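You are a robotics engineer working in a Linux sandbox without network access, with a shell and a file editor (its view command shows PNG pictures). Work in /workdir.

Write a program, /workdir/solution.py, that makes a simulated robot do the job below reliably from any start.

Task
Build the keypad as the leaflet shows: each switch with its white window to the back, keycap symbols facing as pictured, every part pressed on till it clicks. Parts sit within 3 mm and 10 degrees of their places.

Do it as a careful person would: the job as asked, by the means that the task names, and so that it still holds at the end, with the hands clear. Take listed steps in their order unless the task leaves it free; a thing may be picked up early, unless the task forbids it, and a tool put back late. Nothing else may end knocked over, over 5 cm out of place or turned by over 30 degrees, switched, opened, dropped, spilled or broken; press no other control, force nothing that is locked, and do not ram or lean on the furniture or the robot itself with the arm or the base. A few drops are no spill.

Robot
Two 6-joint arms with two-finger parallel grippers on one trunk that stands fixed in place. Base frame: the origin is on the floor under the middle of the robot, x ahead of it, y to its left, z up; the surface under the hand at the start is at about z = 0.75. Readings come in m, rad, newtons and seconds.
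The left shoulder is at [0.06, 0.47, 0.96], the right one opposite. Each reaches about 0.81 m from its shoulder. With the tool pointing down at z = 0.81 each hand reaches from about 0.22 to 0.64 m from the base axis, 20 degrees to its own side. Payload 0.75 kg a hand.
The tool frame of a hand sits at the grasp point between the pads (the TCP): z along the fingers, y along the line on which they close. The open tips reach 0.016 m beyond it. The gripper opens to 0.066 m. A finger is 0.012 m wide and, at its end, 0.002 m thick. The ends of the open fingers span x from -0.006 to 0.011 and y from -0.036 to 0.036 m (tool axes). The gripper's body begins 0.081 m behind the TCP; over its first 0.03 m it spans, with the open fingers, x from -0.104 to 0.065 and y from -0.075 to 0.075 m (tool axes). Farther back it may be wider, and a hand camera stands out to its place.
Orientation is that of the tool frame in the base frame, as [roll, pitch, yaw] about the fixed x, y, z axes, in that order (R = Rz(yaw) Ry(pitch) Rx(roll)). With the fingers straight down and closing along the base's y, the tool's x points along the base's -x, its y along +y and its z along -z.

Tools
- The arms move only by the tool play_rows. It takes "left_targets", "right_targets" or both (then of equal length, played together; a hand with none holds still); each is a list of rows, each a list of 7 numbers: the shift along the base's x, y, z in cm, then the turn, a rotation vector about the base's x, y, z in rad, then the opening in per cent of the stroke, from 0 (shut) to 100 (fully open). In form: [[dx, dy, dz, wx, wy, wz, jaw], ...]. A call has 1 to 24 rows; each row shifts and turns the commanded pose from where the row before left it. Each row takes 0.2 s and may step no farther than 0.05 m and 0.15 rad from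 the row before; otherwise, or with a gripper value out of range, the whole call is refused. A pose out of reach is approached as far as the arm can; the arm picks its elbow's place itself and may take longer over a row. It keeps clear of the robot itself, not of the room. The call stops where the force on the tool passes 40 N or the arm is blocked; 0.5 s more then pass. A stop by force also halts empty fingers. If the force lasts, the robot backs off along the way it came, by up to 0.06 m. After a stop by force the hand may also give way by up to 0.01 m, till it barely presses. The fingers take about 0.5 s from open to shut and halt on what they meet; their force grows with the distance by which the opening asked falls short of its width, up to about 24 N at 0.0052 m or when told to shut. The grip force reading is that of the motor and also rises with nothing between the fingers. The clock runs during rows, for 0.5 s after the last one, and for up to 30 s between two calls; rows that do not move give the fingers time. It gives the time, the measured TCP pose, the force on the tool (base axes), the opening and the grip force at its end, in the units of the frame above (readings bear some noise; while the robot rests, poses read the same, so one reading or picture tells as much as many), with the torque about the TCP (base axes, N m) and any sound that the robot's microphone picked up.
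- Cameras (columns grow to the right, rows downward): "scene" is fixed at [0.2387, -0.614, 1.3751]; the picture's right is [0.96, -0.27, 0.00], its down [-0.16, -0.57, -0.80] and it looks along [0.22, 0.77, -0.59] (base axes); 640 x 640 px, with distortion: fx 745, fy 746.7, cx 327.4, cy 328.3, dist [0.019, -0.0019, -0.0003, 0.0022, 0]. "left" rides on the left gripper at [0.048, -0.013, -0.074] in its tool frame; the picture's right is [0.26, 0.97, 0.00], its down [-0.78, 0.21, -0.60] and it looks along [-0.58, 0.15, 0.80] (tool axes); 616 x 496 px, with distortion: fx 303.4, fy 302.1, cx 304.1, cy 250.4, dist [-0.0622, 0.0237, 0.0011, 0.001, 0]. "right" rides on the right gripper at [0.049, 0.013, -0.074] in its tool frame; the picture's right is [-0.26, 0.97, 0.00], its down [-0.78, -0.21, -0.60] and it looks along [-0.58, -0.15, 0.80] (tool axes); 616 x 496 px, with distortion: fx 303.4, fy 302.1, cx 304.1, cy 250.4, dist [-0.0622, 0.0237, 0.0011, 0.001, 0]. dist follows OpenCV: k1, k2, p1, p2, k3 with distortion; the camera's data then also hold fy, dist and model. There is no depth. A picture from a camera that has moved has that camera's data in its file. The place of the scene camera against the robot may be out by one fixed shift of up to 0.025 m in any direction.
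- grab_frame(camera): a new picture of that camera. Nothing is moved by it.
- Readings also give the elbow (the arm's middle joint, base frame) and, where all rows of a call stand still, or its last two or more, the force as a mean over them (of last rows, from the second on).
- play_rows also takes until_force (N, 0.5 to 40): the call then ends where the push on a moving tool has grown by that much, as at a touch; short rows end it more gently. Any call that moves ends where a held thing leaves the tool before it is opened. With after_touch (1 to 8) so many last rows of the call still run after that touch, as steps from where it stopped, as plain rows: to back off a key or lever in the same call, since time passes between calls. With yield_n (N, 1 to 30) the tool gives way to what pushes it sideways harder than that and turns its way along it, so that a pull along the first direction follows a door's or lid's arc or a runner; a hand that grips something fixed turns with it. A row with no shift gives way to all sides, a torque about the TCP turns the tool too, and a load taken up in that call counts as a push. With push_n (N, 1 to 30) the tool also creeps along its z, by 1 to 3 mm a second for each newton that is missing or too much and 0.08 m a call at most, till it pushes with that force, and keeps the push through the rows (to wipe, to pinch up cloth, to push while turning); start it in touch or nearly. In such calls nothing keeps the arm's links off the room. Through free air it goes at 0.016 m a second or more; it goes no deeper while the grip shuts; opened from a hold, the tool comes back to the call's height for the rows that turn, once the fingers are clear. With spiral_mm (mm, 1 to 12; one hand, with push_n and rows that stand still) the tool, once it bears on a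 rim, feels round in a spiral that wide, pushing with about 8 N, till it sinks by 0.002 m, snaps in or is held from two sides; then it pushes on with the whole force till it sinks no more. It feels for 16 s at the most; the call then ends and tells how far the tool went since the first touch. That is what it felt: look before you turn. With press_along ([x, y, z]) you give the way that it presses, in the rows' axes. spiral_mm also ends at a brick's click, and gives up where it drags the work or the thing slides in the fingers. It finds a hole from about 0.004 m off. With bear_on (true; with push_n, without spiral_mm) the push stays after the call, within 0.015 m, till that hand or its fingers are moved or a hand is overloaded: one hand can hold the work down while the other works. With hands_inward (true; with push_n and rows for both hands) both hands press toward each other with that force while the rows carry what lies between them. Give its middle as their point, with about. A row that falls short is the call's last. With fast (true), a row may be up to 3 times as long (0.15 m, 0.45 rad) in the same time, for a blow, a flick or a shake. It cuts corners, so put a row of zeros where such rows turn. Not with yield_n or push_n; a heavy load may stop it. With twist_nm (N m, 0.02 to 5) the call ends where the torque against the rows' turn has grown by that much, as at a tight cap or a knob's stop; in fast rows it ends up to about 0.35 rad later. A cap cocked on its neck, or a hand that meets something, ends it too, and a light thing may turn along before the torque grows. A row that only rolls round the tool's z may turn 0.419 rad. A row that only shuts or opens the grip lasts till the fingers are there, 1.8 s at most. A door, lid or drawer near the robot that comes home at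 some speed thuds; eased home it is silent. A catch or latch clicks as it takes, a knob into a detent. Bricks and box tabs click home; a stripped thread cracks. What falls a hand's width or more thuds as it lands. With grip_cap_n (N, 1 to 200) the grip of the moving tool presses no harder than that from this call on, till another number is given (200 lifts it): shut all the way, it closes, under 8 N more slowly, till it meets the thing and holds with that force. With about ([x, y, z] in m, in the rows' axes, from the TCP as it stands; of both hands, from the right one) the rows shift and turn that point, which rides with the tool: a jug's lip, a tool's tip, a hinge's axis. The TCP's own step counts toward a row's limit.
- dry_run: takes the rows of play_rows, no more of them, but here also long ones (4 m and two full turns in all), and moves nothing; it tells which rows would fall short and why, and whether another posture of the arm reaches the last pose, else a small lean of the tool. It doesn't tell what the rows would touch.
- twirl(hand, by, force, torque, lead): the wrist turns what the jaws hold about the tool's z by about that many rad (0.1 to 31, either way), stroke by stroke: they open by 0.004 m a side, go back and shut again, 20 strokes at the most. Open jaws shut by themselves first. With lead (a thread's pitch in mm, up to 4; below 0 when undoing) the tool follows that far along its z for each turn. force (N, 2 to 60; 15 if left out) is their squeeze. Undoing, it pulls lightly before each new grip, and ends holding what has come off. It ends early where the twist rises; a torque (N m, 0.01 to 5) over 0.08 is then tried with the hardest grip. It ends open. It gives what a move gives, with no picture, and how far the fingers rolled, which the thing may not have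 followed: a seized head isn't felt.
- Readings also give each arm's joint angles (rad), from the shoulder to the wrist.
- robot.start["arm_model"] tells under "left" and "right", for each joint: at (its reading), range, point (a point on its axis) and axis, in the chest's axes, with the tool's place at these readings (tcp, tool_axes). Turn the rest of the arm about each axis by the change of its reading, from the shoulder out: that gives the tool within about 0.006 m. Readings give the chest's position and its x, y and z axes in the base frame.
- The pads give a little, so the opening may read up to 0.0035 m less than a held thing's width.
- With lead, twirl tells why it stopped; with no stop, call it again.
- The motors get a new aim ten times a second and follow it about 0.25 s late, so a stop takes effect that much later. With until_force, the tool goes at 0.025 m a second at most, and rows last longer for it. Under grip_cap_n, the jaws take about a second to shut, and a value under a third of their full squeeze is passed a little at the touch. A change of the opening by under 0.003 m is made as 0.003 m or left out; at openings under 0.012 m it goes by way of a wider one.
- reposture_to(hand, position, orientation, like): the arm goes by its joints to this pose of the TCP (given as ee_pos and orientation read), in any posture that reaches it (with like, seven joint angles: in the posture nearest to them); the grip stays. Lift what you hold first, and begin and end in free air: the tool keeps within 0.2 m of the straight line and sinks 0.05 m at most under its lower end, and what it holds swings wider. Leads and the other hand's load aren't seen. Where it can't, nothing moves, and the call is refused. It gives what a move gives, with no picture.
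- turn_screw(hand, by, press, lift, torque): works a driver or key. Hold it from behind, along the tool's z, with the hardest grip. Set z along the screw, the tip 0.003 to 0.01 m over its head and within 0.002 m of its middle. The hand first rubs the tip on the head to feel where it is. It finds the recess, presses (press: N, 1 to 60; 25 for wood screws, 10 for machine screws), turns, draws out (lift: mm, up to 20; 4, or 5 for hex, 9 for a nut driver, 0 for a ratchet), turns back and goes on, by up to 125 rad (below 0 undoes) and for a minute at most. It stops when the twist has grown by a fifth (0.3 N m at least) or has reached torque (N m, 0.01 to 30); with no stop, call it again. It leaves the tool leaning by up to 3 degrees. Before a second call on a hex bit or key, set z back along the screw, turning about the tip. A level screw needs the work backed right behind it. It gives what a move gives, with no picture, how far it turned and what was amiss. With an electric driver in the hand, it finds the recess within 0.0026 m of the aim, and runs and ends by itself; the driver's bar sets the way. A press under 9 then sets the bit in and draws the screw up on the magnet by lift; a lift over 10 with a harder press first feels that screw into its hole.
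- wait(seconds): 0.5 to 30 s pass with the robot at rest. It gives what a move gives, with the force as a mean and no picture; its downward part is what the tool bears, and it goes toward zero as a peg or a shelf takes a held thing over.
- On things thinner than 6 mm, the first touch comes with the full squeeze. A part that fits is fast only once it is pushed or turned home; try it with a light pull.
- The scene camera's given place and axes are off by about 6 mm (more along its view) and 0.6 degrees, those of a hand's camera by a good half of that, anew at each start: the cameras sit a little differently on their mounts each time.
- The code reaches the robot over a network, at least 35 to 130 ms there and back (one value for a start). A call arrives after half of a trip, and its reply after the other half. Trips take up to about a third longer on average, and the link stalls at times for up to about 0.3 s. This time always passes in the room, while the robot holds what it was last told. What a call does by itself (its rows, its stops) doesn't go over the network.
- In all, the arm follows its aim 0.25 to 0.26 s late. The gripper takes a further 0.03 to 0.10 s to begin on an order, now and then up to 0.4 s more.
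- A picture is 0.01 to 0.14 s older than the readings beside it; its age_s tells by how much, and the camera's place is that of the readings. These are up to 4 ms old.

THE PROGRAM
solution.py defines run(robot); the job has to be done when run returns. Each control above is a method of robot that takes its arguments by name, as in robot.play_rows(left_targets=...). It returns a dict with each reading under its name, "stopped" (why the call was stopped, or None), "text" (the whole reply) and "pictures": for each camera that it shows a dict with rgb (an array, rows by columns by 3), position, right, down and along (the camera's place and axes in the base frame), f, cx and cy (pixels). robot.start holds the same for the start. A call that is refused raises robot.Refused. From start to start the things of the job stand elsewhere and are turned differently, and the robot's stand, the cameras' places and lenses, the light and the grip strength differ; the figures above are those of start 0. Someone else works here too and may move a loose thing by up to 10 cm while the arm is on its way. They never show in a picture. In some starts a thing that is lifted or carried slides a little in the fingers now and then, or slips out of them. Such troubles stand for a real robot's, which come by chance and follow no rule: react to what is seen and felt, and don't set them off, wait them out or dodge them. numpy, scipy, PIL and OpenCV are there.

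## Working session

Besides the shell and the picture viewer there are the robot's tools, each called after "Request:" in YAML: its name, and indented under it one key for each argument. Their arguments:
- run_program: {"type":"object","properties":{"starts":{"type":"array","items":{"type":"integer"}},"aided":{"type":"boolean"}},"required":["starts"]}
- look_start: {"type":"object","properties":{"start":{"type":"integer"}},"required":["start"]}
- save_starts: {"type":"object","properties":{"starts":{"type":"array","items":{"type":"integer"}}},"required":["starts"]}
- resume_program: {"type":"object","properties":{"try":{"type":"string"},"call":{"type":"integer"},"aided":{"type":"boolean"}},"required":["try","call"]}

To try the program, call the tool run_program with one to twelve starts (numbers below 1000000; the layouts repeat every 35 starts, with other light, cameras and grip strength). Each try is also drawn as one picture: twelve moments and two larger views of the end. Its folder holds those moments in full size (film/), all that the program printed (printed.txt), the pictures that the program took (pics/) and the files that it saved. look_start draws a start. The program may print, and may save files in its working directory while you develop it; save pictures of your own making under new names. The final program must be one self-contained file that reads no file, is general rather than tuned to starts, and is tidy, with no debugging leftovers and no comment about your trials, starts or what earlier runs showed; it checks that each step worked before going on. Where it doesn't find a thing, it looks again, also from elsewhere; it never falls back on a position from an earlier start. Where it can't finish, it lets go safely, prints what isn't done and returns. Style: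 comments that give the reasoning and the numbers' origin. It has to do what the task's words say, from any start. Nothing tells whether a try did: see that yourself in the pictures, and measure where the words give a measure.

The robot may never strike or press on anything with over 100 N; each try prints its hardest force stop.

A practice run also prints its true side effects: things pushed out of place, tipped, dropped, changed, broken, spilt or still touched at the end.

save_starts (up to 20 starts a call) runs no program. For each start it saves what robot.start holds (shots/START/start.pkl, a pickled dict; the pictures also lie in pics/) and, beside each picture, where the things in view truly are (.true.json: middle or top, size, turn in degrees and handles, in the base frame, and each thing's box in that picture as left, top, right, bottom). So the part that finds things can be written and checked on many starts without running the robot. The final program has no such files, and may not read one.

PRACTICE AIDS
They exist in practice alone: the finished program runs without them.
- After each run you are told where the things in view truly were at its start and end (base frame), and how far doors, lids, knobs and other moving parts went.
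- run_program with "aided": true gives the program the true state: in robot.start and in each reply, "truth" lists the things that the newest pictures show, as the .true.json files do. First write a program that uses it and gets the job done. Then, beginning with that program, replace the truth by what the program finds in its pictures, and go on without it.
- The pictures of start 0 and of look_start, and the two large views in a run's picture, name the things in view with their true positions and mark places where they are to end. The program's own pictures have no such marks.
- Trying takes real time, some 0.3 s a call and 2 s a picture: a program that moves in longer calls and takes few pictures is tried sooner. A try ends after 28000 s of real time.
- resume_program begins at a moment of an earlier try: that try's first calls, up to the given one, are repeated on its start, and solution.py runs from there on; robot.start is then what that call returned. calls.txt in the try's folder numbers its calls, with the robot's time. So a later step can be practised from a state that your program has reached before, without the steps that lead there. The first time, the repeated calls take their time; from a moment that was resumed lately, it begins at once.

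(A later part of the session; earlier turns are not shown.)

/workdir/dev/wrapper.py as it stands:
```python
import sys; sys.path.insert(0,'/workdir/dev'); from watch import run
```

Request:
run_program:
  starts: [219,220,221,222,223,224,225,226,227,228,229,230]

```text
start 219: the program ran to its end; ended at 952 s after 612 calls; force stops 0; side effects: none; picture: runs/059_start219/film.png
truly, at the start (base frame, m): keypad case middle [0.509, 0.14, 0.767], turned -90.0 degrees; blue key switch middle [0.589, 0.007, 0.759], turned 91.0 degrees; orange key switch middle [0.578, 0.194, 0.759], turned -173.0 degrees; purple key switch middle [0.616, 0.058, 0.759], turned -38.0 degrees; yellow keycap middle [0.389, 0.106, 0.755], turned 157.0 degrees; green keycap middle [0.609, 0.114, 0.755], turned 125.0 degrees; red keycap middle [0.386, -0.068, 0.76], turned 48.0 degrees; volume knob middle [0.604, -0.073, 0.758], turned 93.0 degrees; keycap rack middle [0.451, -0.006, 0.755], turned -83.0 degrees; switch rack middle [0.499, 0.3, 0.755], turned -90.0 degrees; fuse middle [0.507, -0.203, 0.77], turned -90.0 degrees; fuse cap middle [0.507, -0.255, 0.78], turned -90.0 degrees; preamp valve middle [0.577, -0.203, 0.789], turned -90.0 degrees; preamp valve middle [0.577, -0.255, 0.789], turned -90.0 degrees; pilot lamp lens middle [0.507, -0.307, 0.778], turned -90.0 degrees; red patch lead middle [0.435, 0.597, 0.754]
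truly, at the end (base frame, m): keypad case middle [0.373, 0.197, 0.767], turned -18.0 degrees; blue key switch middle [0.337, 0.209, 0.773], turned -17.0 degrees; orange key switch middle [0.355, 0.203, 0.773], turned -18.0 degrees; purple key switch middle [0.373, 0.197, 0.773], turned -18.0 degrees; yellow keycap middle [0.337, 0.209, 0.784], turned -18.0 degrees; green keycap middle [0.355, 0.203, 0.784], turned -18.0 degrees; red keycap middle [0.373, 0.197, 0.784], turned -18.0 degrees; volume knob middle [0.407, 0.186, 0.782], turned -155.0 degrees; amplifier chassis middle [0.567, -0.54, 0.815], turned -90.0 degrees; pilot lamp lens middle [0.507, -0.307, 0.778], turned -90.0 degrees; switch rack middle [0.499, 0.3, 0.755], turned -90.0 degrees; fuse cap middle [0.507, -0.255, 0.78], turned -90.0 degrees; preamp valve middle [0.577, -0.307, 0.789], turned -90.0 degrees; preamp valve middle [0.577, -0.255, 0.789], turned -90.0 degrees; fuse middle [0.507, -0.203, 0.77], turned -90.0 degrees; valve rack middle [0.577, -0.255, 0.76], turned -90.0 degrees
Setback: the blue switch lies otherwise than it seemed
Setback: no safe way to move the blue switch
Setback: no safe way to move the blue switch
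Setback: the blue switch was not gripped
Setback: no safe way to move the blue switch
Setback: the fingers do not get to the blue switch
Setback: no safe way to move the blue switch
Setback: no safe way to move the blue switch
Setback: no safe way to move the blue switch
Setback: no safe way to move the blue switch
Setback: no safe way to move the blue switch
Setback: stopped in row 3 (left hand): the held thing left the tool; the commanded pose is now the measured one
The keypad is built.

start 220: the program ran to its end; ended at 459 s after 340 calls; force stops 0; side effects: none; picture: runs/059_start220/film.png
truly, at the start (base frame, m): keypad case middle [0.459, 0.04, 0.767], turned -90.0 degrees; blue key switch middle [0.4, 0.116, 0.759], turned -114.0 degrees; orange key switch middle [0.348, 0.117, 0.759], turned -79.0 degrees; purple key switch middle [0.452, 0.292, 0.759], turned -18.0 degrees; yellow keycap middle [0.562, 0.143, 0.755], turned -61.0 degrees; green keycap middle [0.388, 0.042, 0.755], turned 15.0 degrees; red keycap middle [0.273, -0.01, 0.755], turned 132.0 degrees; volume knob middle [0.549, 0.015, 0.758], turned 11.0 degrees; switch rack middle [0.449, 0.2, 0.755], turned -90.0 degrees; keycap rack middle [0.449, -0.12, 0.755], turned -90.0 degrees; preamp valve middle [0.527, -0.303, 0.789], turned -90.0 degrees; red patch lead middle [0.385, 0.497, 0.754]; power valve middle [0.599, -0.303, 0.8], turned -90.0 degrees; yellow power lead middle [0.283, 0.497, 0.752]; pilot lamp lens middle [0.457, -0.407, 0.778], turned -90.0 degrees; valve rack middle [0.527, -0.355, 0.76], turned -90.0 degrees
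truly, at the end (base frame, m): keypad case middle [0.266, 0.121, 0.767], turned 94.0 degrees; blue key switch middle [0.269, 0.083, 0.773], turned 94.0 degrees; orange key switch middle [0.267, 0.102, 0.773], turned 94.0 degrees; purple key switch middle [0.266, 0.121, 0.773], turned 94.0 degrees; yellow keycap middle [0.269, 0.083, 0.784], turned 94.0 degrees; green keycap middle [0.267, 0.102, 0.784], turned 94.0 degrees; red keycap middle [0.266, 0.121, 0.784], turned 94.0 degrees; volume knob middle [0.264, 0.157, 0.782], turned 108.0 degrees; yellow power lead middle [0.283, 0.497, 0.752]; red patch lead middle [0.385, 0.497, 0.754]; jack plug middle [0.355, 0.589, 0.757], turned 0.0 degrees; power plug middle [0.313, 0.612, 0.755], turned 0.0 degrees; jack plug middle [0.415, 0.589, 0.757], turned 0.0 degrees; pilot lamp lens middle [0.457, -0.407, 0.778], turned -90.0 degrees; fuse cap middle [0.457, -0.355, 0.78], turned -90.0 degrees; preamp valve middle [0.527, -0.407, 0.789], turned -90.0 degrees
The keypad is built.

start 221: the program ran to its end; ended at 551 s after 389 calls; force stops 0; side effects: none; picture: runs/059_start221/film.png
truly, at the start (base frame, m): keypad case middle [0.379, 0.077, 0.767], turned -112.0 degrees; blue key switch middle [0.45, 0.281, 0.759], turned -142.0 degrees; orange key switch middle [0.497, 0.168, 0.759], turned -173.0 degrees; purple key switch middle [0.281, 0.081, 0.759], turned -7.0 degrees; yellow keycap middle [0.27, -0.104, 0.755], turned 26.0 degrees; green keycap middle [0.397, 0.293, 0.764], turned 5.0 degrees; red keycap middle [0.348, -0.134, 0.762], turned 40.0 degrees; volume knob middle [0.357, -0.064, 0.767], turned 178.0 degrees; switch rack middle [0.333, 0.276, 0.755], turned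 -65.0 degrees; leaflet middle [0.634, 0.097, 0.883], turned -91.0 degrees; keycap rack middle [0.395, -0.083, 0.755], turned -96.0 degrees; fuse middle [0.407, -0.253, 0.77], turned -90.0 degrees; preamp valve middle [0.477, -0.253, 0.789], turned -90.0 degrees; fuse cap middle [0.407, -0.305, 0.78], turned -90.0 degrees; preamp valve middle [0.477, -0.305, 0.789], turned -90.0 degrees; power valve middle [0.549, -0.253, 0.8], turned -90.0 degrees
truly, at the end (base frame, m): keypad case middle [0.373, 0.081, 0.767], turned -115.0 degrees; yellow keycap middle [0.39, 0.115, 0.784], turned -115.0 degrees; green keycap middle [0.381, 0.098, 0.784], turned -116.0 degrees; red keycap middle [0.373, 0.081, 0.784], turned -115.0 degrees; volume knob middle [0.358, 0.048, 0.782], turned -38.0 degrees; pilot lamp lens middle [0.407, -0.357, 0.778], turned -90.0 degrees; amplifier chassis middle [0.467, -0.59, 0.815], turned -90.0 degrees; preamp valve middle [0.477, -0.357, 0.789], turned -90.0 degrees; fuse cap middle [0.407, -0.305, 0.78], turned -90.0 degrees; switch rack middle [0.333, 0.276, 0.755], turned -65.0 degrees; preamp valve middle [0.477, -0.305, 0.789], turned -90.0 degrees; pedalboard middle [0.47, 0.72, 0.797], turned -90.0 degrees; power valve middle [0.549, -0.357, 0.8], turned -90.0 degrees; fuse middle [0.407, -0.253, 0.77], turned -90.0 degrees; valve rack middle [0.477, -0.305, 0.76], turned -90.0 degrees; preamp valve middle [0.477, -0.253, 0.789], turned -90.0 degrees
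The keypad is built.

start 222: the program ran to its end; ended at 721 s after 495 calls; force stops 0; side effects: none; picture: runs/059_start222/film.png
truly, at the start (base frame, m): keypad case middle [0.412, 0.095, 0.767], turned 126.0 degrees; orange key switch middle [0.392, -0.014, 0.759], turned -151.0 degrees; purple key switch middle [0.609, 0.058, 0.759], turned -116.0 degrees; yellow keycap middle [0.327, -0.074, 0.755], turned -91.0 degrees; green keycap middle [0.506, 0.158, 0.755], turned 162.0 degrees; red keycap middle [0.485, -0.146, 0.755], turned 159.0 degrees; volume knob middle [0.588, 0.158, 0.758], turned -149.0 degrees; fuse middle [0.507, -0.253, 0.77], turned -90.0 degrees; fuse cap middle [0.507, -0.305, 0.78], turned -90.0 degrees; keycap rack middle [0.499, -0.07, 0.755], turned -90.0 degrees; preamp valve middle [0.577, -0.253, 0.789], turned -90.0 degrees; pilot lamp lens middle [0.507, -0.357, 0.778], turned -90.0 degrees; preamp valve middle [0.577, -0.305, 0.789], turned -90.0 degrees; valve rack middle [0.577, -0.305, 0.76], turned -90.0 degrees; preamp valve middle [0.577, -0.357, 0.789], turned -90.0 degrees; power valve middle [0.649, -0.253, 0.8], turned -90.0 degrees
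truly, at the end (base frame, m): keypad case middle [0.335, 0.213, 0.767], turned 59.0 degrees; purple key switch middle [0.335, 0.214, 0.773], turned 59.0 degrees; yellow keycap middle [0.315, 0.181, 0.784], turned 59.0 degrees; green keycap middle [0.325, 0.197, 0.784], turned 60.0 degrees; red keycap middle [0.335, 0.214, 0.784], turned 59.0 degrees; volume knob middle [0.353, 0.244, 0.782], turned -49.0 degrees; yellow power lead middle [0.333, 0.547, 0.752]; red patch lead middle [0.435, 0.547, 0.754]; power plug middle [0.303, 0.662, 0.755], turned 0.0 degrees; jack plug middle [0.405, 0.639, 0.757], turned 0.0 degrees; power plug middle [0.363, 0.662, 0.755], turned 0.0 degrees; jack plug middle [0.465, 0.639, 0.757], turned 0.0 degrees; pilot lamp lens middle [0.507, -0.357, 0.778], turned -90.0 degrees; amplifier chassis middle [0.567, -0.59, 0.815], turned -90.0 degrees; fuse cap middle [0.507, -0.305, 0.78], turned -90.0 degrees; preamp valve middle [0.577, -0.357, 0.789], turned -90.0 degrees
Setback: stopped in row 12 (left hand): the held thing left the tool; the commanded pose is now the measured one
Setback: the yellow cap lies otherwise than it seemed
The keypad is built.

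start 223: the program ran to its end; ended at 744 s after 491 calls; force stops 0; side effects: none; picture: runs/059_start223/film.png
truly, at the start (base frame, m): keypad case middle [0.341, 0.094, 0.767], turned 175.0 degrees; blue key switch middle [0.483, -0.021, 0.759], turned -136.0 degrees; orange key switch middle [0.556, 0.153, 0.759], turned 138.0 degrees; purple key switch middle [0.446, 0.002, 0.759], turned 153.0 degrees; yellow keycap middle [0.361, -0.18, 0.755], turned 163.0 degrees; green keycap middle [0.354, -0.08, 0.755], turned 3.0 degrees; red keycap middle [0.548, -0.07, 0.755], turned 14.0 degrees; volume knob middle [0.28, -0.071, 0.758], turned 41.0 degrees; keycap rack middle [0.449, -0.12, 0.755], turned -90.0 degrees; switch rack middle [0.449, 0.2, 0.755], turned -90.0 degrees; fuse middle [0.457, -0.303, 0.77], turned -90.0 degrees; preamp valve middle [0.527, -0.303, 0.789], turned -90.0 degrees; fuse cap middle [0.457, -0.355, 0.78], turned -90.0 degrees; power valve middle [0.599, -0.303, 0.8], turned -90.0 degrees; pilot lamp lens middle [0.457, -0.407, 0.778], turned -90.0 degrees; valve rack middle [0.527, -0.355, 0.76], turned -90.0 degrees
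truly, at the end (base frame, m): keypad case middle [0.338, 0.096, 0.767], turned 172.0 degrees; purple key switch middle [0.338, 0.096, 0.773], turned 172.0 degrees; yellow keycap middle [0.375, 0.091, 0.784], turned 174.0 degrees; green keycap middle [0.357, 0.094, 0.784], turned 172.0 degrees; red keycap middle [0.338, 0.096, 0.784], turned 173.0 degrees; volume knob middle [0.302, 0.101, 0.782], turned -97.0 degrees; pilot lamp lens middle [0.457, -0.407, 0.778], turned -90.0 degrees; fuse cap middle [0.457, -0.355, 0.78], turned -90.0 degrees; preamp valve middle [0.527, -0.407, 0.789], turned -90.0 degrees; amplifier chassis middle [0.517, -0.64, 0.815], turned -90.0 degrees; preamp valve middle [0.527, -0.355, 0.789], turned -90.0 degrees; fuse middle [0.457, -0.303, 0.77], turned -90.0 degrees; valve rack middle [0.527, -0.355, 0.76], turned -90.0 degrees; preamp valve middle [0.527, -0.303, 0.789], turned -90.0 degrees; power valve middle [0.599, -0.407, 0.8], turned -90.0 degrees; rectifier valve middle [0.599, -0.355, 0.804], turned -90.0 degrees
Setback: the yellow cap is no longer there
Setback: stopped in row 5 (left hand): the held thing left the tool; the commanded pose is now the measured one
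Setback: the green cap is not seen to be home
The keypad is built.

start 224: the program ran to its end; ended at 480 s after 362 calls; force stops 0; side effects: none; picture: runs/059_start224/film.png
truly, at the start (base frame, m): keypad case middle [0.386, 0.155, 0.767], turned 128.0 degrees; blue key switch middle [0.3, 0.222, 0.759], turned -85.0 degrees; orange key switch middle [0.504, 0.05, 0.759], turned 14.0 degrees; purple key switch middle [0.477, 0.193, 0.759], turned -73.0 degrees; yellow keycap middle [0.369, 0.061, 0.755], turned -60.0 degrees; green keycap middle [0.476, 0.13, 0.755], turned -56.0 degrees; red keycap middle [0.49, 0.004, 0.764], turned -56.0 degrees; volume knob middle [0.321, -0.006, 0.758], turned 3.0 degrees; keycap rack middle [0.487, -0.043, 0.755], turned -94.0 degrees; preamp valve middle [0.527, -0.203, 0.789], turned -90.0 degrees; fuse cap middle [0.457, -0.255, 0.78], turned -90.0 degrees; switch rack middle [0.449, 0.3, 0.755], turned -90.0 degrees; preamp valve middle [0.527, -0.255, 0.789], turned -90.0 degrees; pilot lamp lens middle [0.457, -0.307, 0.778], turned -90.0 degrees; power valve middle [0.599, -0.203, 0.8], turned -90.0 degrees; valve rack middle [0.527, -0.255, 0.76], turned -90.0 degrees
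truly, at the end (base frame, m): keypad case middle [0.267, 0.045, 0.767], turned 78.0 degrees; purple key switch middle [0.267, 0.045, 0.773], turned 77.0 degrees; yellow keycap middle [0.259, 0.007, 0.784], turned 78.0 degrees; green keycap middle [0.263, 0.026, 0.784], turned 78.0 degrees; red keycap middle [0.267, 0.045, 0.784], turned 78.0 degrees; volume knob middle [0.274, 0.08, 0.782], turned -41.0 degrees; yellow power lead middle [0.283, 0.597, 0.752]; red patch lead middle [0.385, 0.597, 0.754]; amplifier chassis middle [0.517, -0.54, 0.815], turned -90.0 degrees; switch rack middle [0.449, 0.3, 0.755], turned -90.0 degrees; fuse cap middle [0.457, -0.255, 0.78], turned -90.0 degrees; preamp valve middle [0.527, -0.255, 0.789], turned -90.0 degrees; pedalboard middle [0.52, 0.77, 0.797], turned -90.0 degrees; fuse middle [0.457, -0.203, 0.77], turned -90.0 degrees; valve rack middle [0.527, -0.255, 0.76], turned -90.0 degrees; preamp valve middle [0.527, -0.203, 0.789], turned -90.0 degrees
The keypad is built.

start 225: the program ran to its end; ended at 524 s after 369 calls; force stops 0; side effects: none; picture: runs/059_start225/film.png
truly, at the start (base frame, m): keypad case middle [0.544, 0.14, 0.767], turned 156.0 degrees; blue key switch middle [0.423, 0.143, 0.759], turned -171.0 degrees; orange key switch middle [0.377, 0.198, 0.759], turned 4.0 degrees; purple key switch middle [0.516, 0.394, 0.759], turned -151.0 degrees; yellow keycap middle [0.384, 0.025, 0.755], turned -153.0 degrees; green keycap middle [0.317, -0.011, 0.755], turned -36.0 degrees; red keycap middle [0.293, -0.081, 0.755], turned -74.0 degrees; volume knob middle [0.581, 0.268, 0.767], turned -88.0 degrees; keycap rack middle [0.499, -0.07, 0.755], turned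 -90.0 degrees; switch rack middle [0.531, 0.28, 0.755], turned -93.0 degrees; preamp valve middle [0.577, -0.253, 0.789], turned -90.0 degrees; power valve middle [0.649, -0.253, 0.8], turned -90.0 degrees; valve rack middle [0.577, -0.305, 0.76], turned -90.0 degrees; leaflet middle [0.737, 0.208, 0.883], turned -89.0 degrees; preamp valve middle [0.577, -0.357, 0.789], turned -90.0 degrees; yellow power lead middle [0.333, 0.547, 0.752]
truly, at the end (base frame, m): keypad case middle [0.392, 0.312, 0.767], turned 61.0 degrees; blue key switch middle [0.373, 0.279, 0.773], turned 61.0 degrees; yellow keycap middle [0.373, 0.279, 0.784], turned 61.0 degrees; green keycap middle [0.383, 0.295, 0.784], turned 61.0 degrees; red keycap middle [0.392, 0.312, 0.784], turned 62.0 degrees; volume knob middle [0.409, 0.344, 0.782], turned 29.0 degrees; yellow power lead middle [0.333, 0.547, 0.752]; red patch lead middle [0.435, 0.547, 0.754]; power plug middle [0.303, 0.662, 0.755], turned 0.0 degrees; jack plug middle [0.405, 0.639, 0.757], turned 0.0 degrees; power plug middle [0.363, 0.662, 0.755], turned 0.0 degrees; jack plug middle [0.465, 0.639, 0.757], turned 0.0 degrees; amplifier chassis middle [0.567, -0.59, 0.815], turned -90.0 degrees; pedalboard middle [0.57, 0.72, 0.797], turned -90.0 degrees; switch rack middle [0.531, 0.28, 0.755], turned -93.0 degrees; valve rack middle [0.577, -0.305, 0.76], turned -90.0 degrees
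The keypad is built.

start 226: the program ran to its end; ended at 495 s after 359 calls; force stops 0; side effects: none; picture: runs/059_start226/film.png
truly, at the start (base frame, m): keypad case middle [0.459, 0.14, 0.767], turned -90.0 degrees; blue key switch middle [0.524, 0.063, 0.759], turned 76.0 degrees; orange key switch middle [0.295, 0.028, 0.759], turned 25.0 degrees; purple key switch middle [0.542, 0.363, 0.759], turned -170.0 degrees; yellow keycap middle [0.353, 0.064, 0.755], turned -125.0 degrees; green keycap middle [0.293, 0.204, 0.755], turned -118.0 degrees; red keycap middle [0.381, 0.206, 0.755], turned 52.0 degrees; volume knob middle [0.327, 0.134, 0.758], turned 12.0 degrees; keycap rack middle [0.449, -0.02, 0.755], turned -90.0 degrees; preamp valve middle [0.527, -0.203, 0.789], turned -90.0 degrees; switch rack middle [0.449, 0.3, 0.755], turned -90.0 degrees; preamp valve middle [0.527, -0.255, 0.789], turned -90.0 degrees; power valve middle [0.599, -0.203, 0.8], turned -90.0 degrees; valve rack middle [0.527, -0.255, 0.76], turned -90.0 degrees; preamp valve middle [0.527, -0.307, 0.789], turned -90.0 degrees; rectifier valve middle [0.599, -0.255, 0.804], turned -90.0 degrees
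truly, at the end (base frame, m): keypad case middle [0.458, 0.144, 0.767], turned -91.0 degrees; yellow keycap middle [0.459, 0.182, 0.784], turned -92.0 degrees; green keycap middle [0.459, 0.163, 0.784], turned -90.0 degrees; red keycap middle [0.458, 0.144, 0.784], turned -91.0 degrees; volume knob middle [0.458, 0.108, 0.782], turned -14.0 degrees; yellow power lead middle [0.283, 0.597, 0.752]; red patch lead middle [0.385, 0.597, 0.754]; amplifier chassis middle [0.517, -0.54, 0.815], turned -90.0 degrees; pilot lamp lens middle [0.457, -0.307, 0.778], turned -90.0 degrees; switch rack middle [0.449, 0.3, 0.755], turned -90.0 degrees; fuse cap middle [0.457, -0.255, 0.78], turned -90.0 degrees; preamp valve middle [0.527, -0.307, 0.789], turned -90.0 degrees; preamp valve middle [0.527, -0.255, 0.789], turned -90.0 degrees; pedalboard middle [0.52, 0.77, 0.797], turned -90.0 degrees; power valve middle [0.599, -0.307, 0.8], turned -90.0 degrees; fuse middle [0.457, -0.203, 0.77], turned -90.0 degrees
The keypad is built.

start 227: the program ran to its end; ended at 603 s after 410 calls; force stops 0; side effects: none; picture: runs/059_start227/film.png
truly, at the start (base frame, m): keypad case middle [0.368, -0.029, 0.767], turned -43.0 degrees; blue key switch middle [0.277, 0.085, 0.759], turned 98.0 degrees; orange key switch middle [0.351, 0.197, 0.759], turned -114.0 degrees; purple key switch middle [0.496, 0.265, 0.759], turned 9.0 degrees; yellow keycap middle [0.549, -0.183, 0.755], turned -92.0 degrees; green keycap middle [0.561, -0.037, 0.755], turned 4.0 degrees; red keycap middle [0.562, -0.11, 0.755], turned 175.0 degrees; volume knob middle [0.416, -0.195, 0.767], turned 128.0 degrees; keycap rack middle [0.397, -0.179, 0.755], turned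 -101.0 degrees; switch rack middle [0.449, 0.15, 0.755], turned -90.0 degrees; fuse middle [0.457, -0.353, 0.77], turned -90.0 degrees; preamp valve middle [0.527, -0.353, 0.789], turned -90.0 degrees; fuse cap middle [0.457, -0.405, 0.78], turned -90.0 degrees; preamp valve middle [0.527, -0.405, 0.789], turned -90.0 degrees; power valve middle [0.599, -0.353, 0.8], turned -90.0 degrees; pilot lamp lens middle [0.457, -0.457, 0.778], turned -90.0 degrees
truly, at the end (base frame, m): keypad case middle [0.366, -0.03, 0.767], turned -47.0 degrees; blue key switch middle [0.34, -0.002, 0.773], turned -47.0 degrees; orange key switch middle [0.353, -0.016, 0.773], turned -47.0 degrees; purple key switch middle [0.366, -0.03, 0.773], turned -47.0 degrees; yellow keycap middle [0.34, -0.002, 0.784], turned -46.0 degrees; green keycap middle [0.353, -0.016, 0.784], turned -47.0 degrees; red keycap middle [0.366, -0.03, 0.784], turned -47.0 degrees; volume knob middle [0.39, -0.056, 0.782], turned -136.0 degrees; pilot lamp lens middle [0.457, -0.457, 0.778], turned -90.0 degrees; fuse cap middle [0.457, -0.405, 0.78], turned -90.0 degrees; preamp valve middle [0.527, -0.457, 0.789], turned -90.0 degrees; fuse middle [0.457, -0.353, 0.77], turned -90.0 degrees; pedalboard middle [0.52, 0.62, 0.797], turned -90.0 degrees; preamp valve middle [0.527, -0.405, 0.789], turned -90.0 degrees; preamp valve middle [0.527, -0.353, 0.789], turned -90.0 degrees; valve rack middle [0.527, -0.405, 0.76], turned -90.0 degrees
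Setback: the orange switch is no longer there
The keypad is built.

start 228: the program ran to its end; ended at 561 s after 474 calls; force stops 0; side effects: none; picture: runs/059_start228/film.png
truly, at the start (base frame, m): keypad case middle [0.464, 0.01, 0.767], turned 15.0 degrees; blue key switch middle [0.562, 0.053, 0.759], turned 12.0 degrees; orange key switch middle [0.303, 0.097, 0.759], turned -133.0 degrees; purple key switch middle [0.347, 0.178, 0.759], turned 79.0 degrees; yellow keycap middle [0.371, -0.154, 0.755], turned -58.0 degrees; green keycap middle [0.621, -0.17, 0.755], turned 31.0 degrees; red keycap middle [0.391, 0.086, 0.755], turned 26.0 degrees; volume knob middle [0.395, 0.131, 0.762], turned -162.0 degrees; switch rack middle [0.473, 0.142, 0.755], turned -90.0 degrees; keycap rack middle [0.499, -0.17, 0.755], turned -90.0 degrees; fuse cap middle [0.507, -0.405, 0.78], turned -90.0 degrees; preamp valve middle [0.577, -0.353, 0.789], turned -90.0 degrees; yellow power lead middle [0.333, 0.447, 0.752]; red patch lead middle [0.435, 0.447, 0.754]; leaflet middle [0.723, 0.122, 0.883], turned -86.0 degrees; preamp valve middle [0.577, -0.405, 0.789], turned -90.0 degrees
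truly, at the end (base frame, m): keypad case middle [0.482, 0.27, 0.767], turned -171.0 degrees; purple key switch middle [0.482, 0.27, 0.773], turned -171.0 degrees; yellow keycap middle [0.52, 0.276, 0.784], turned -171.0 degrees; green keycap middle [0.501, 0.273, 0.784], turned -171.0 degrees; red keycap middle [0.482, 0.27, 0.784], turned -171.0 degrees; volume knob middle [0.447, 0.264, 0.782], turned 23.0 degrees; yellow power lead middle [0.333, 0.447, 0.752]; red patch lead middle [0.431, 0.446, 0.754]; jack plug middle [0.465, 0.539, 0.757], turned -2.0 degrees; pilot lamp lens middle [0.507, -0.457, 0.778], turned -90.0 degrees; fuse cap middle [0.507, -0.405, 0.78], turned -90.0 degrees; fuse middle [0.507, -0.353, 0.77], turned -90.0 degrees; preamp valve middle [0.577, -0.457, 0.789], turned -90.0 degrees; pedalboard middle [0.57, 0.62, 0.797], turned -90.0 degrees; preamp valve middle [0.577, -0.405, 0.789], turned -90.0 degrees; preamp valve middle [0.577, -0.353, 0.789], turned -90.0 degrees
Setback: stopped in row 24 (left hand): the held thing left the tool; the commanded pose is now the measured one
Setback: stopped in row 7 (right hand): the held thing left the tool; the commanded pose is now the measured one
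The keypad is built.

start 229: the program ran to its end; ended at 548 s after 397 calls; force stops 0; side effects: none; picture: runs/059_start229/film.png
truly, at the start (base frame, m): keypad case middle [0.433, 0.052, 0.767], turned 14.0 degrees; blue key switch middle [0.33, 0.067, 0.759], turned 49.0 degrees; orange key switch middle [0.527, 0.143, 0.759], turned -29.0 degrees; purple key switch middle [0.382, 0.166, 0.759], turned -29.0 degrees; yellow keycap middle [0.294, 0.024, 0.755], turned -90.0 degrees; green keycap middle [0.296, -0.125, 0.755], turned -11.0 degrees; red keycap middle [0.532, -0.098, 0.755], turned -114.0 degrees; volume knob middle [0.518, -0.043, 0.758], turned 52.0 degrees; switch rack middle [0.399, 0.25, 0.755], turned -90.0 degrees; keycap rack middle [0.399, -0.07, 0.755], turned -90.0 degrees; fuse middle [0.407, -0.253, 0.77], turned -90.0 degrees; leaflet middle [0.671, 0.096, 0.883], turned -91.0 degrees; preamp valve middle [0.477, -0.253, 0.789], turned -90.0 degrees; preamp valve middle [0.477, -0.305, 0.789], turned -90.0 degrees; power valve middle [0.549, -0.253, 0.8], turned -90.0 degrees; valve rack middle [0.477, -0.305, 0.76], turned -90.0 degrees
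truly, at the end (base frame, m): keypad case middle [0.284, 0.129, 0.767], turned 14.0 degrees; yellow keycap middle [0.247, 0.12, 0.784], turned 15.0 degrees; green keycap middle [0.266, 0.125, 0.784], turned 14.0 degrees; red keycap middle [0.284, 0.129, 0.784], turned 14.0 degrees; volume knob middle [0.319, 0.138, 0.782], turned 28.0 degrees; red patch lead middle [0.335, 0.547, 0.754]; pilot lamp lens middle [0.407, -0.357, 0.778], turned -90.0 degrees; amplifier chassis middle [0.467, -0.59, 0.815], turned -90.0 degrees; preamp valve middle [0.477, -0.357, 0.789], turned -90.0 degrees; fuse cap middle [0.407, -0.305, 0.78], turned -90.0 degrees; pedalboard middle [0.47, 0.72, 0.797], turned -90.0 degrees; preamp valve middle [0.477, -0.305, 0.789], turned -90.0 degrees; power valve middle [0.549, -0.357, 0.8], turned -90.0 degrees; fuse middle [0.407, -0.253, 0.77], turned -90.0 degrees; valve rack middle [0.477, -0.305, 0.76], turned -90.0 degrees; switch rack middle [0.399, 0.25, 0.755], turned -90.0 degrees
The keypad is built.

start 230: the program ran to its end; ended at 884 s after 599 calls; force stops 0; side effects: none; picture: runs/059_start230/film.png
truly, at the start (base frame, m): keypad case middle [0.499, -0.175, 0.767], turned -8.0 degrees; blue key switch middle [0.495, 0.041, 0.759], turned 76.0 degrees; orange key switch middle [0.367, 0.331, 0.759], turned 138.0 degrees; purple key switch middle [0.406, 0.059, 0.759], turned 172.0 degrees; yellow keycap middle [0.487, -0.059, 0.764], turned 130.0 degrees; green keycap middle [0.363, 0.065, 0.755], turned 39.0 degrees; red keycap middle [0.435, 0.112, 0.755], turned 151.0 degrees; volume knob middle [0.201, 0.064, 0.758], turned 49.0 degrees; switch rack middle [0.399, 0.25, 0.755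], turned -90.0 degrees; fuse middle [0.407, -0.253, 0.77], turned -90.0 degrees; preamp valve middle [0.477, -0.253, 0.789], turned -90.0 degrees; fuse cap middle [0.407, -0.305, 0.78], turned -90.0 degrees; keycap rack middle [0.421, -0.058, 0.755], turned -87.0 degrees; preamp valve middle [0.477, -0.305, 0.789], turned -90.0 degrees; pilot lamp lens middle [0.407, -0.357, 0.778], turned -90.0 degrees; leaflet middle [0.641, 0.135, 0.883], turned -90.0 degrees
truly, at the end (base frame, m): keypad case middle [0.292, 0.128, 0.767], turned 78.0 degrees; blue key switch middle [0.284, 0.091, 0.773], turned 78.0 degrees; purple key switch middle [0.292, 0.128, 0.773], turned 78.0 degrees; yellow keycap middle [0.284, 0.091, 0.784], turned 78.0 degrees; green keycap middle [0.288, 0.109, 0.784], turned 78.0 degrees; red keycap middle [0.292, 0.128, 0.784], turned 78.0 degrees; volume knob middle [0.3, 0.163, 0.782], turned 91.0 degrees; red patch lead middle [0.335, 0.547, 0.754]; yellow power lead middle [0.233, 0.547, 0.752]; jack plug middle [0.305, 0.639, 0.757], turned 0.0 degrees; jack plug middle [0.365, 0.639, 0.757], turned 0.0 degrees; amplifier chassis middle [0.467, -0.59, 0.815], turned -90.0 degrees; pilot lamp lens middle [0.407, -0.357, 0.778], turned -90.0 degrees; power plug middle [0.263, 0.662, 0.755], turned 0.0 degrees; power plug middle [0.203, 0.662, 0.755], turned 0.0 degrees; preamp valve middle [0.477, -0.357, 0.789], turned -90.0 degrees
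Setback: the blue switch was not gripped
Setback: the fingers do not get to the blue switch
Setback: stopped in row 15 (left hand): the held thing left the tool; the commanded pose is now the measured one
Setback: stopped in row 5 (left hand): the held thing left the tool; the commanded pose is now the measured one
Setback: the green cap is not seen to be home
The keypad is built.
```

```bash
cd /workdir; python dev/proof2.py 059; python - <<'E'
import cv2,numpy as np
a,b=cv2.imread('/tmp/p58.png'),cv2.imread('/tmp/m.png'); cv2.imwrite('/tmp/m2.png',np.vstack([a[230:],b]))
E
cp dev/wrapper.py solution.py
```

```text
(no output)
```

Request:
run_program:
  starts: [219]
  aided: true

```text
start 219: the program ran to its end; ended at 663 s after 447 calls; force stops 0; side effects: none; picture: runs/060_start219/film.png
truly, at the start (base frame, m): keypad case middle [0.509, 0.14, 0.767], turned -90.0 degrees; blue key switch middle [0.589, 0.007, 0.759], turned 91.0 degrees; orange key switch middle [0.578, 0.194, 0.759], turned -173.0 degrees; purple key switch middle [0.616, 0.058, 0.759], turned -38.0 degrees; yellow keycap middle [0.389, 0.106, 0.755], turned 157.0 degrees; green keycap middle [0.609, 0.114, 0.755], turned 125.0 degrees; red keycap middle [0.386, -0.068, 0.76], turned 48.0 degrees; volume knob middle [0.604, -0.073, 0.758], turned 93.0 degrees; keycap rack middle [0.451, -0.006, 0.755], turned -83.0 degrees; switch rack middle [0.499, 0.3, 0.755], turned -90.0 degrees; fuse middle [0.507, -0.203, 0.77], turned -90.0 degrees; fuse cap middle [0.507, -0.255, 0.78], turned -90.0 degrees; preamp valve middle [0.577, -0.203, 0.789], turned -90.0 degrees; preamp valve middle [0.577, -0.255, 0.789], turned -90.0 degrees; pilot lamp lens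 middle [0.507, -0.307, 0.778], turned -90.0 degrees; red patch lead middle [0.435, 0.597, 0.754]
truly, at the end (base frame, m): keypad case middle [0.37, 0.197, 0.767], turned -2.0 degrees; blue key switch middle [0.332, 0.199, 0.773], turned -2.0 degrees; orange key switch middle [0.351, 0.198, 0.773], turned -2.0 degrees; purple key switch middle [0.37, 0.197, 0.773], turned -2.0 degrees; yellow keycap middle [0.332, 0.199, 0.784], turned -2.0 degrees; green keycap middle [0.351, 0.198, 0.784], turned -2.0 degrees; red keycap middle [0.37, 0.197, 0.784], turned -2.0 degrees; volume knob middle [0.406, 0.195, 0.782], turned -110.0 degrees; amplifier chassis middle [0.567, -0.54, 0.815], turned -90.0 degrees; pilot lamp lens middle [0.507, -0.307, 0.778], turned -90.0 degrees; switch rack middle [0.499, 0.3, 0.755], turned -90.0 degrees; fuse cap middle [0.507, -0.255, 0.78], turned -90.0 degrees; preamp valve middle [0.577, -0.307, 0.789], turned -90.0 degrees; preamp valve middle [0.577, -0.255, 0.789], turned -90.0 degrees; fuse middle [0.507, -0.203, 0.77], turned -90.0 degrees; valve rack middle [0.577, -0.255, 0.76], turned -90.0 degrees
Setback: the fingers do not get to the blue switch
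The keypad is built.
```

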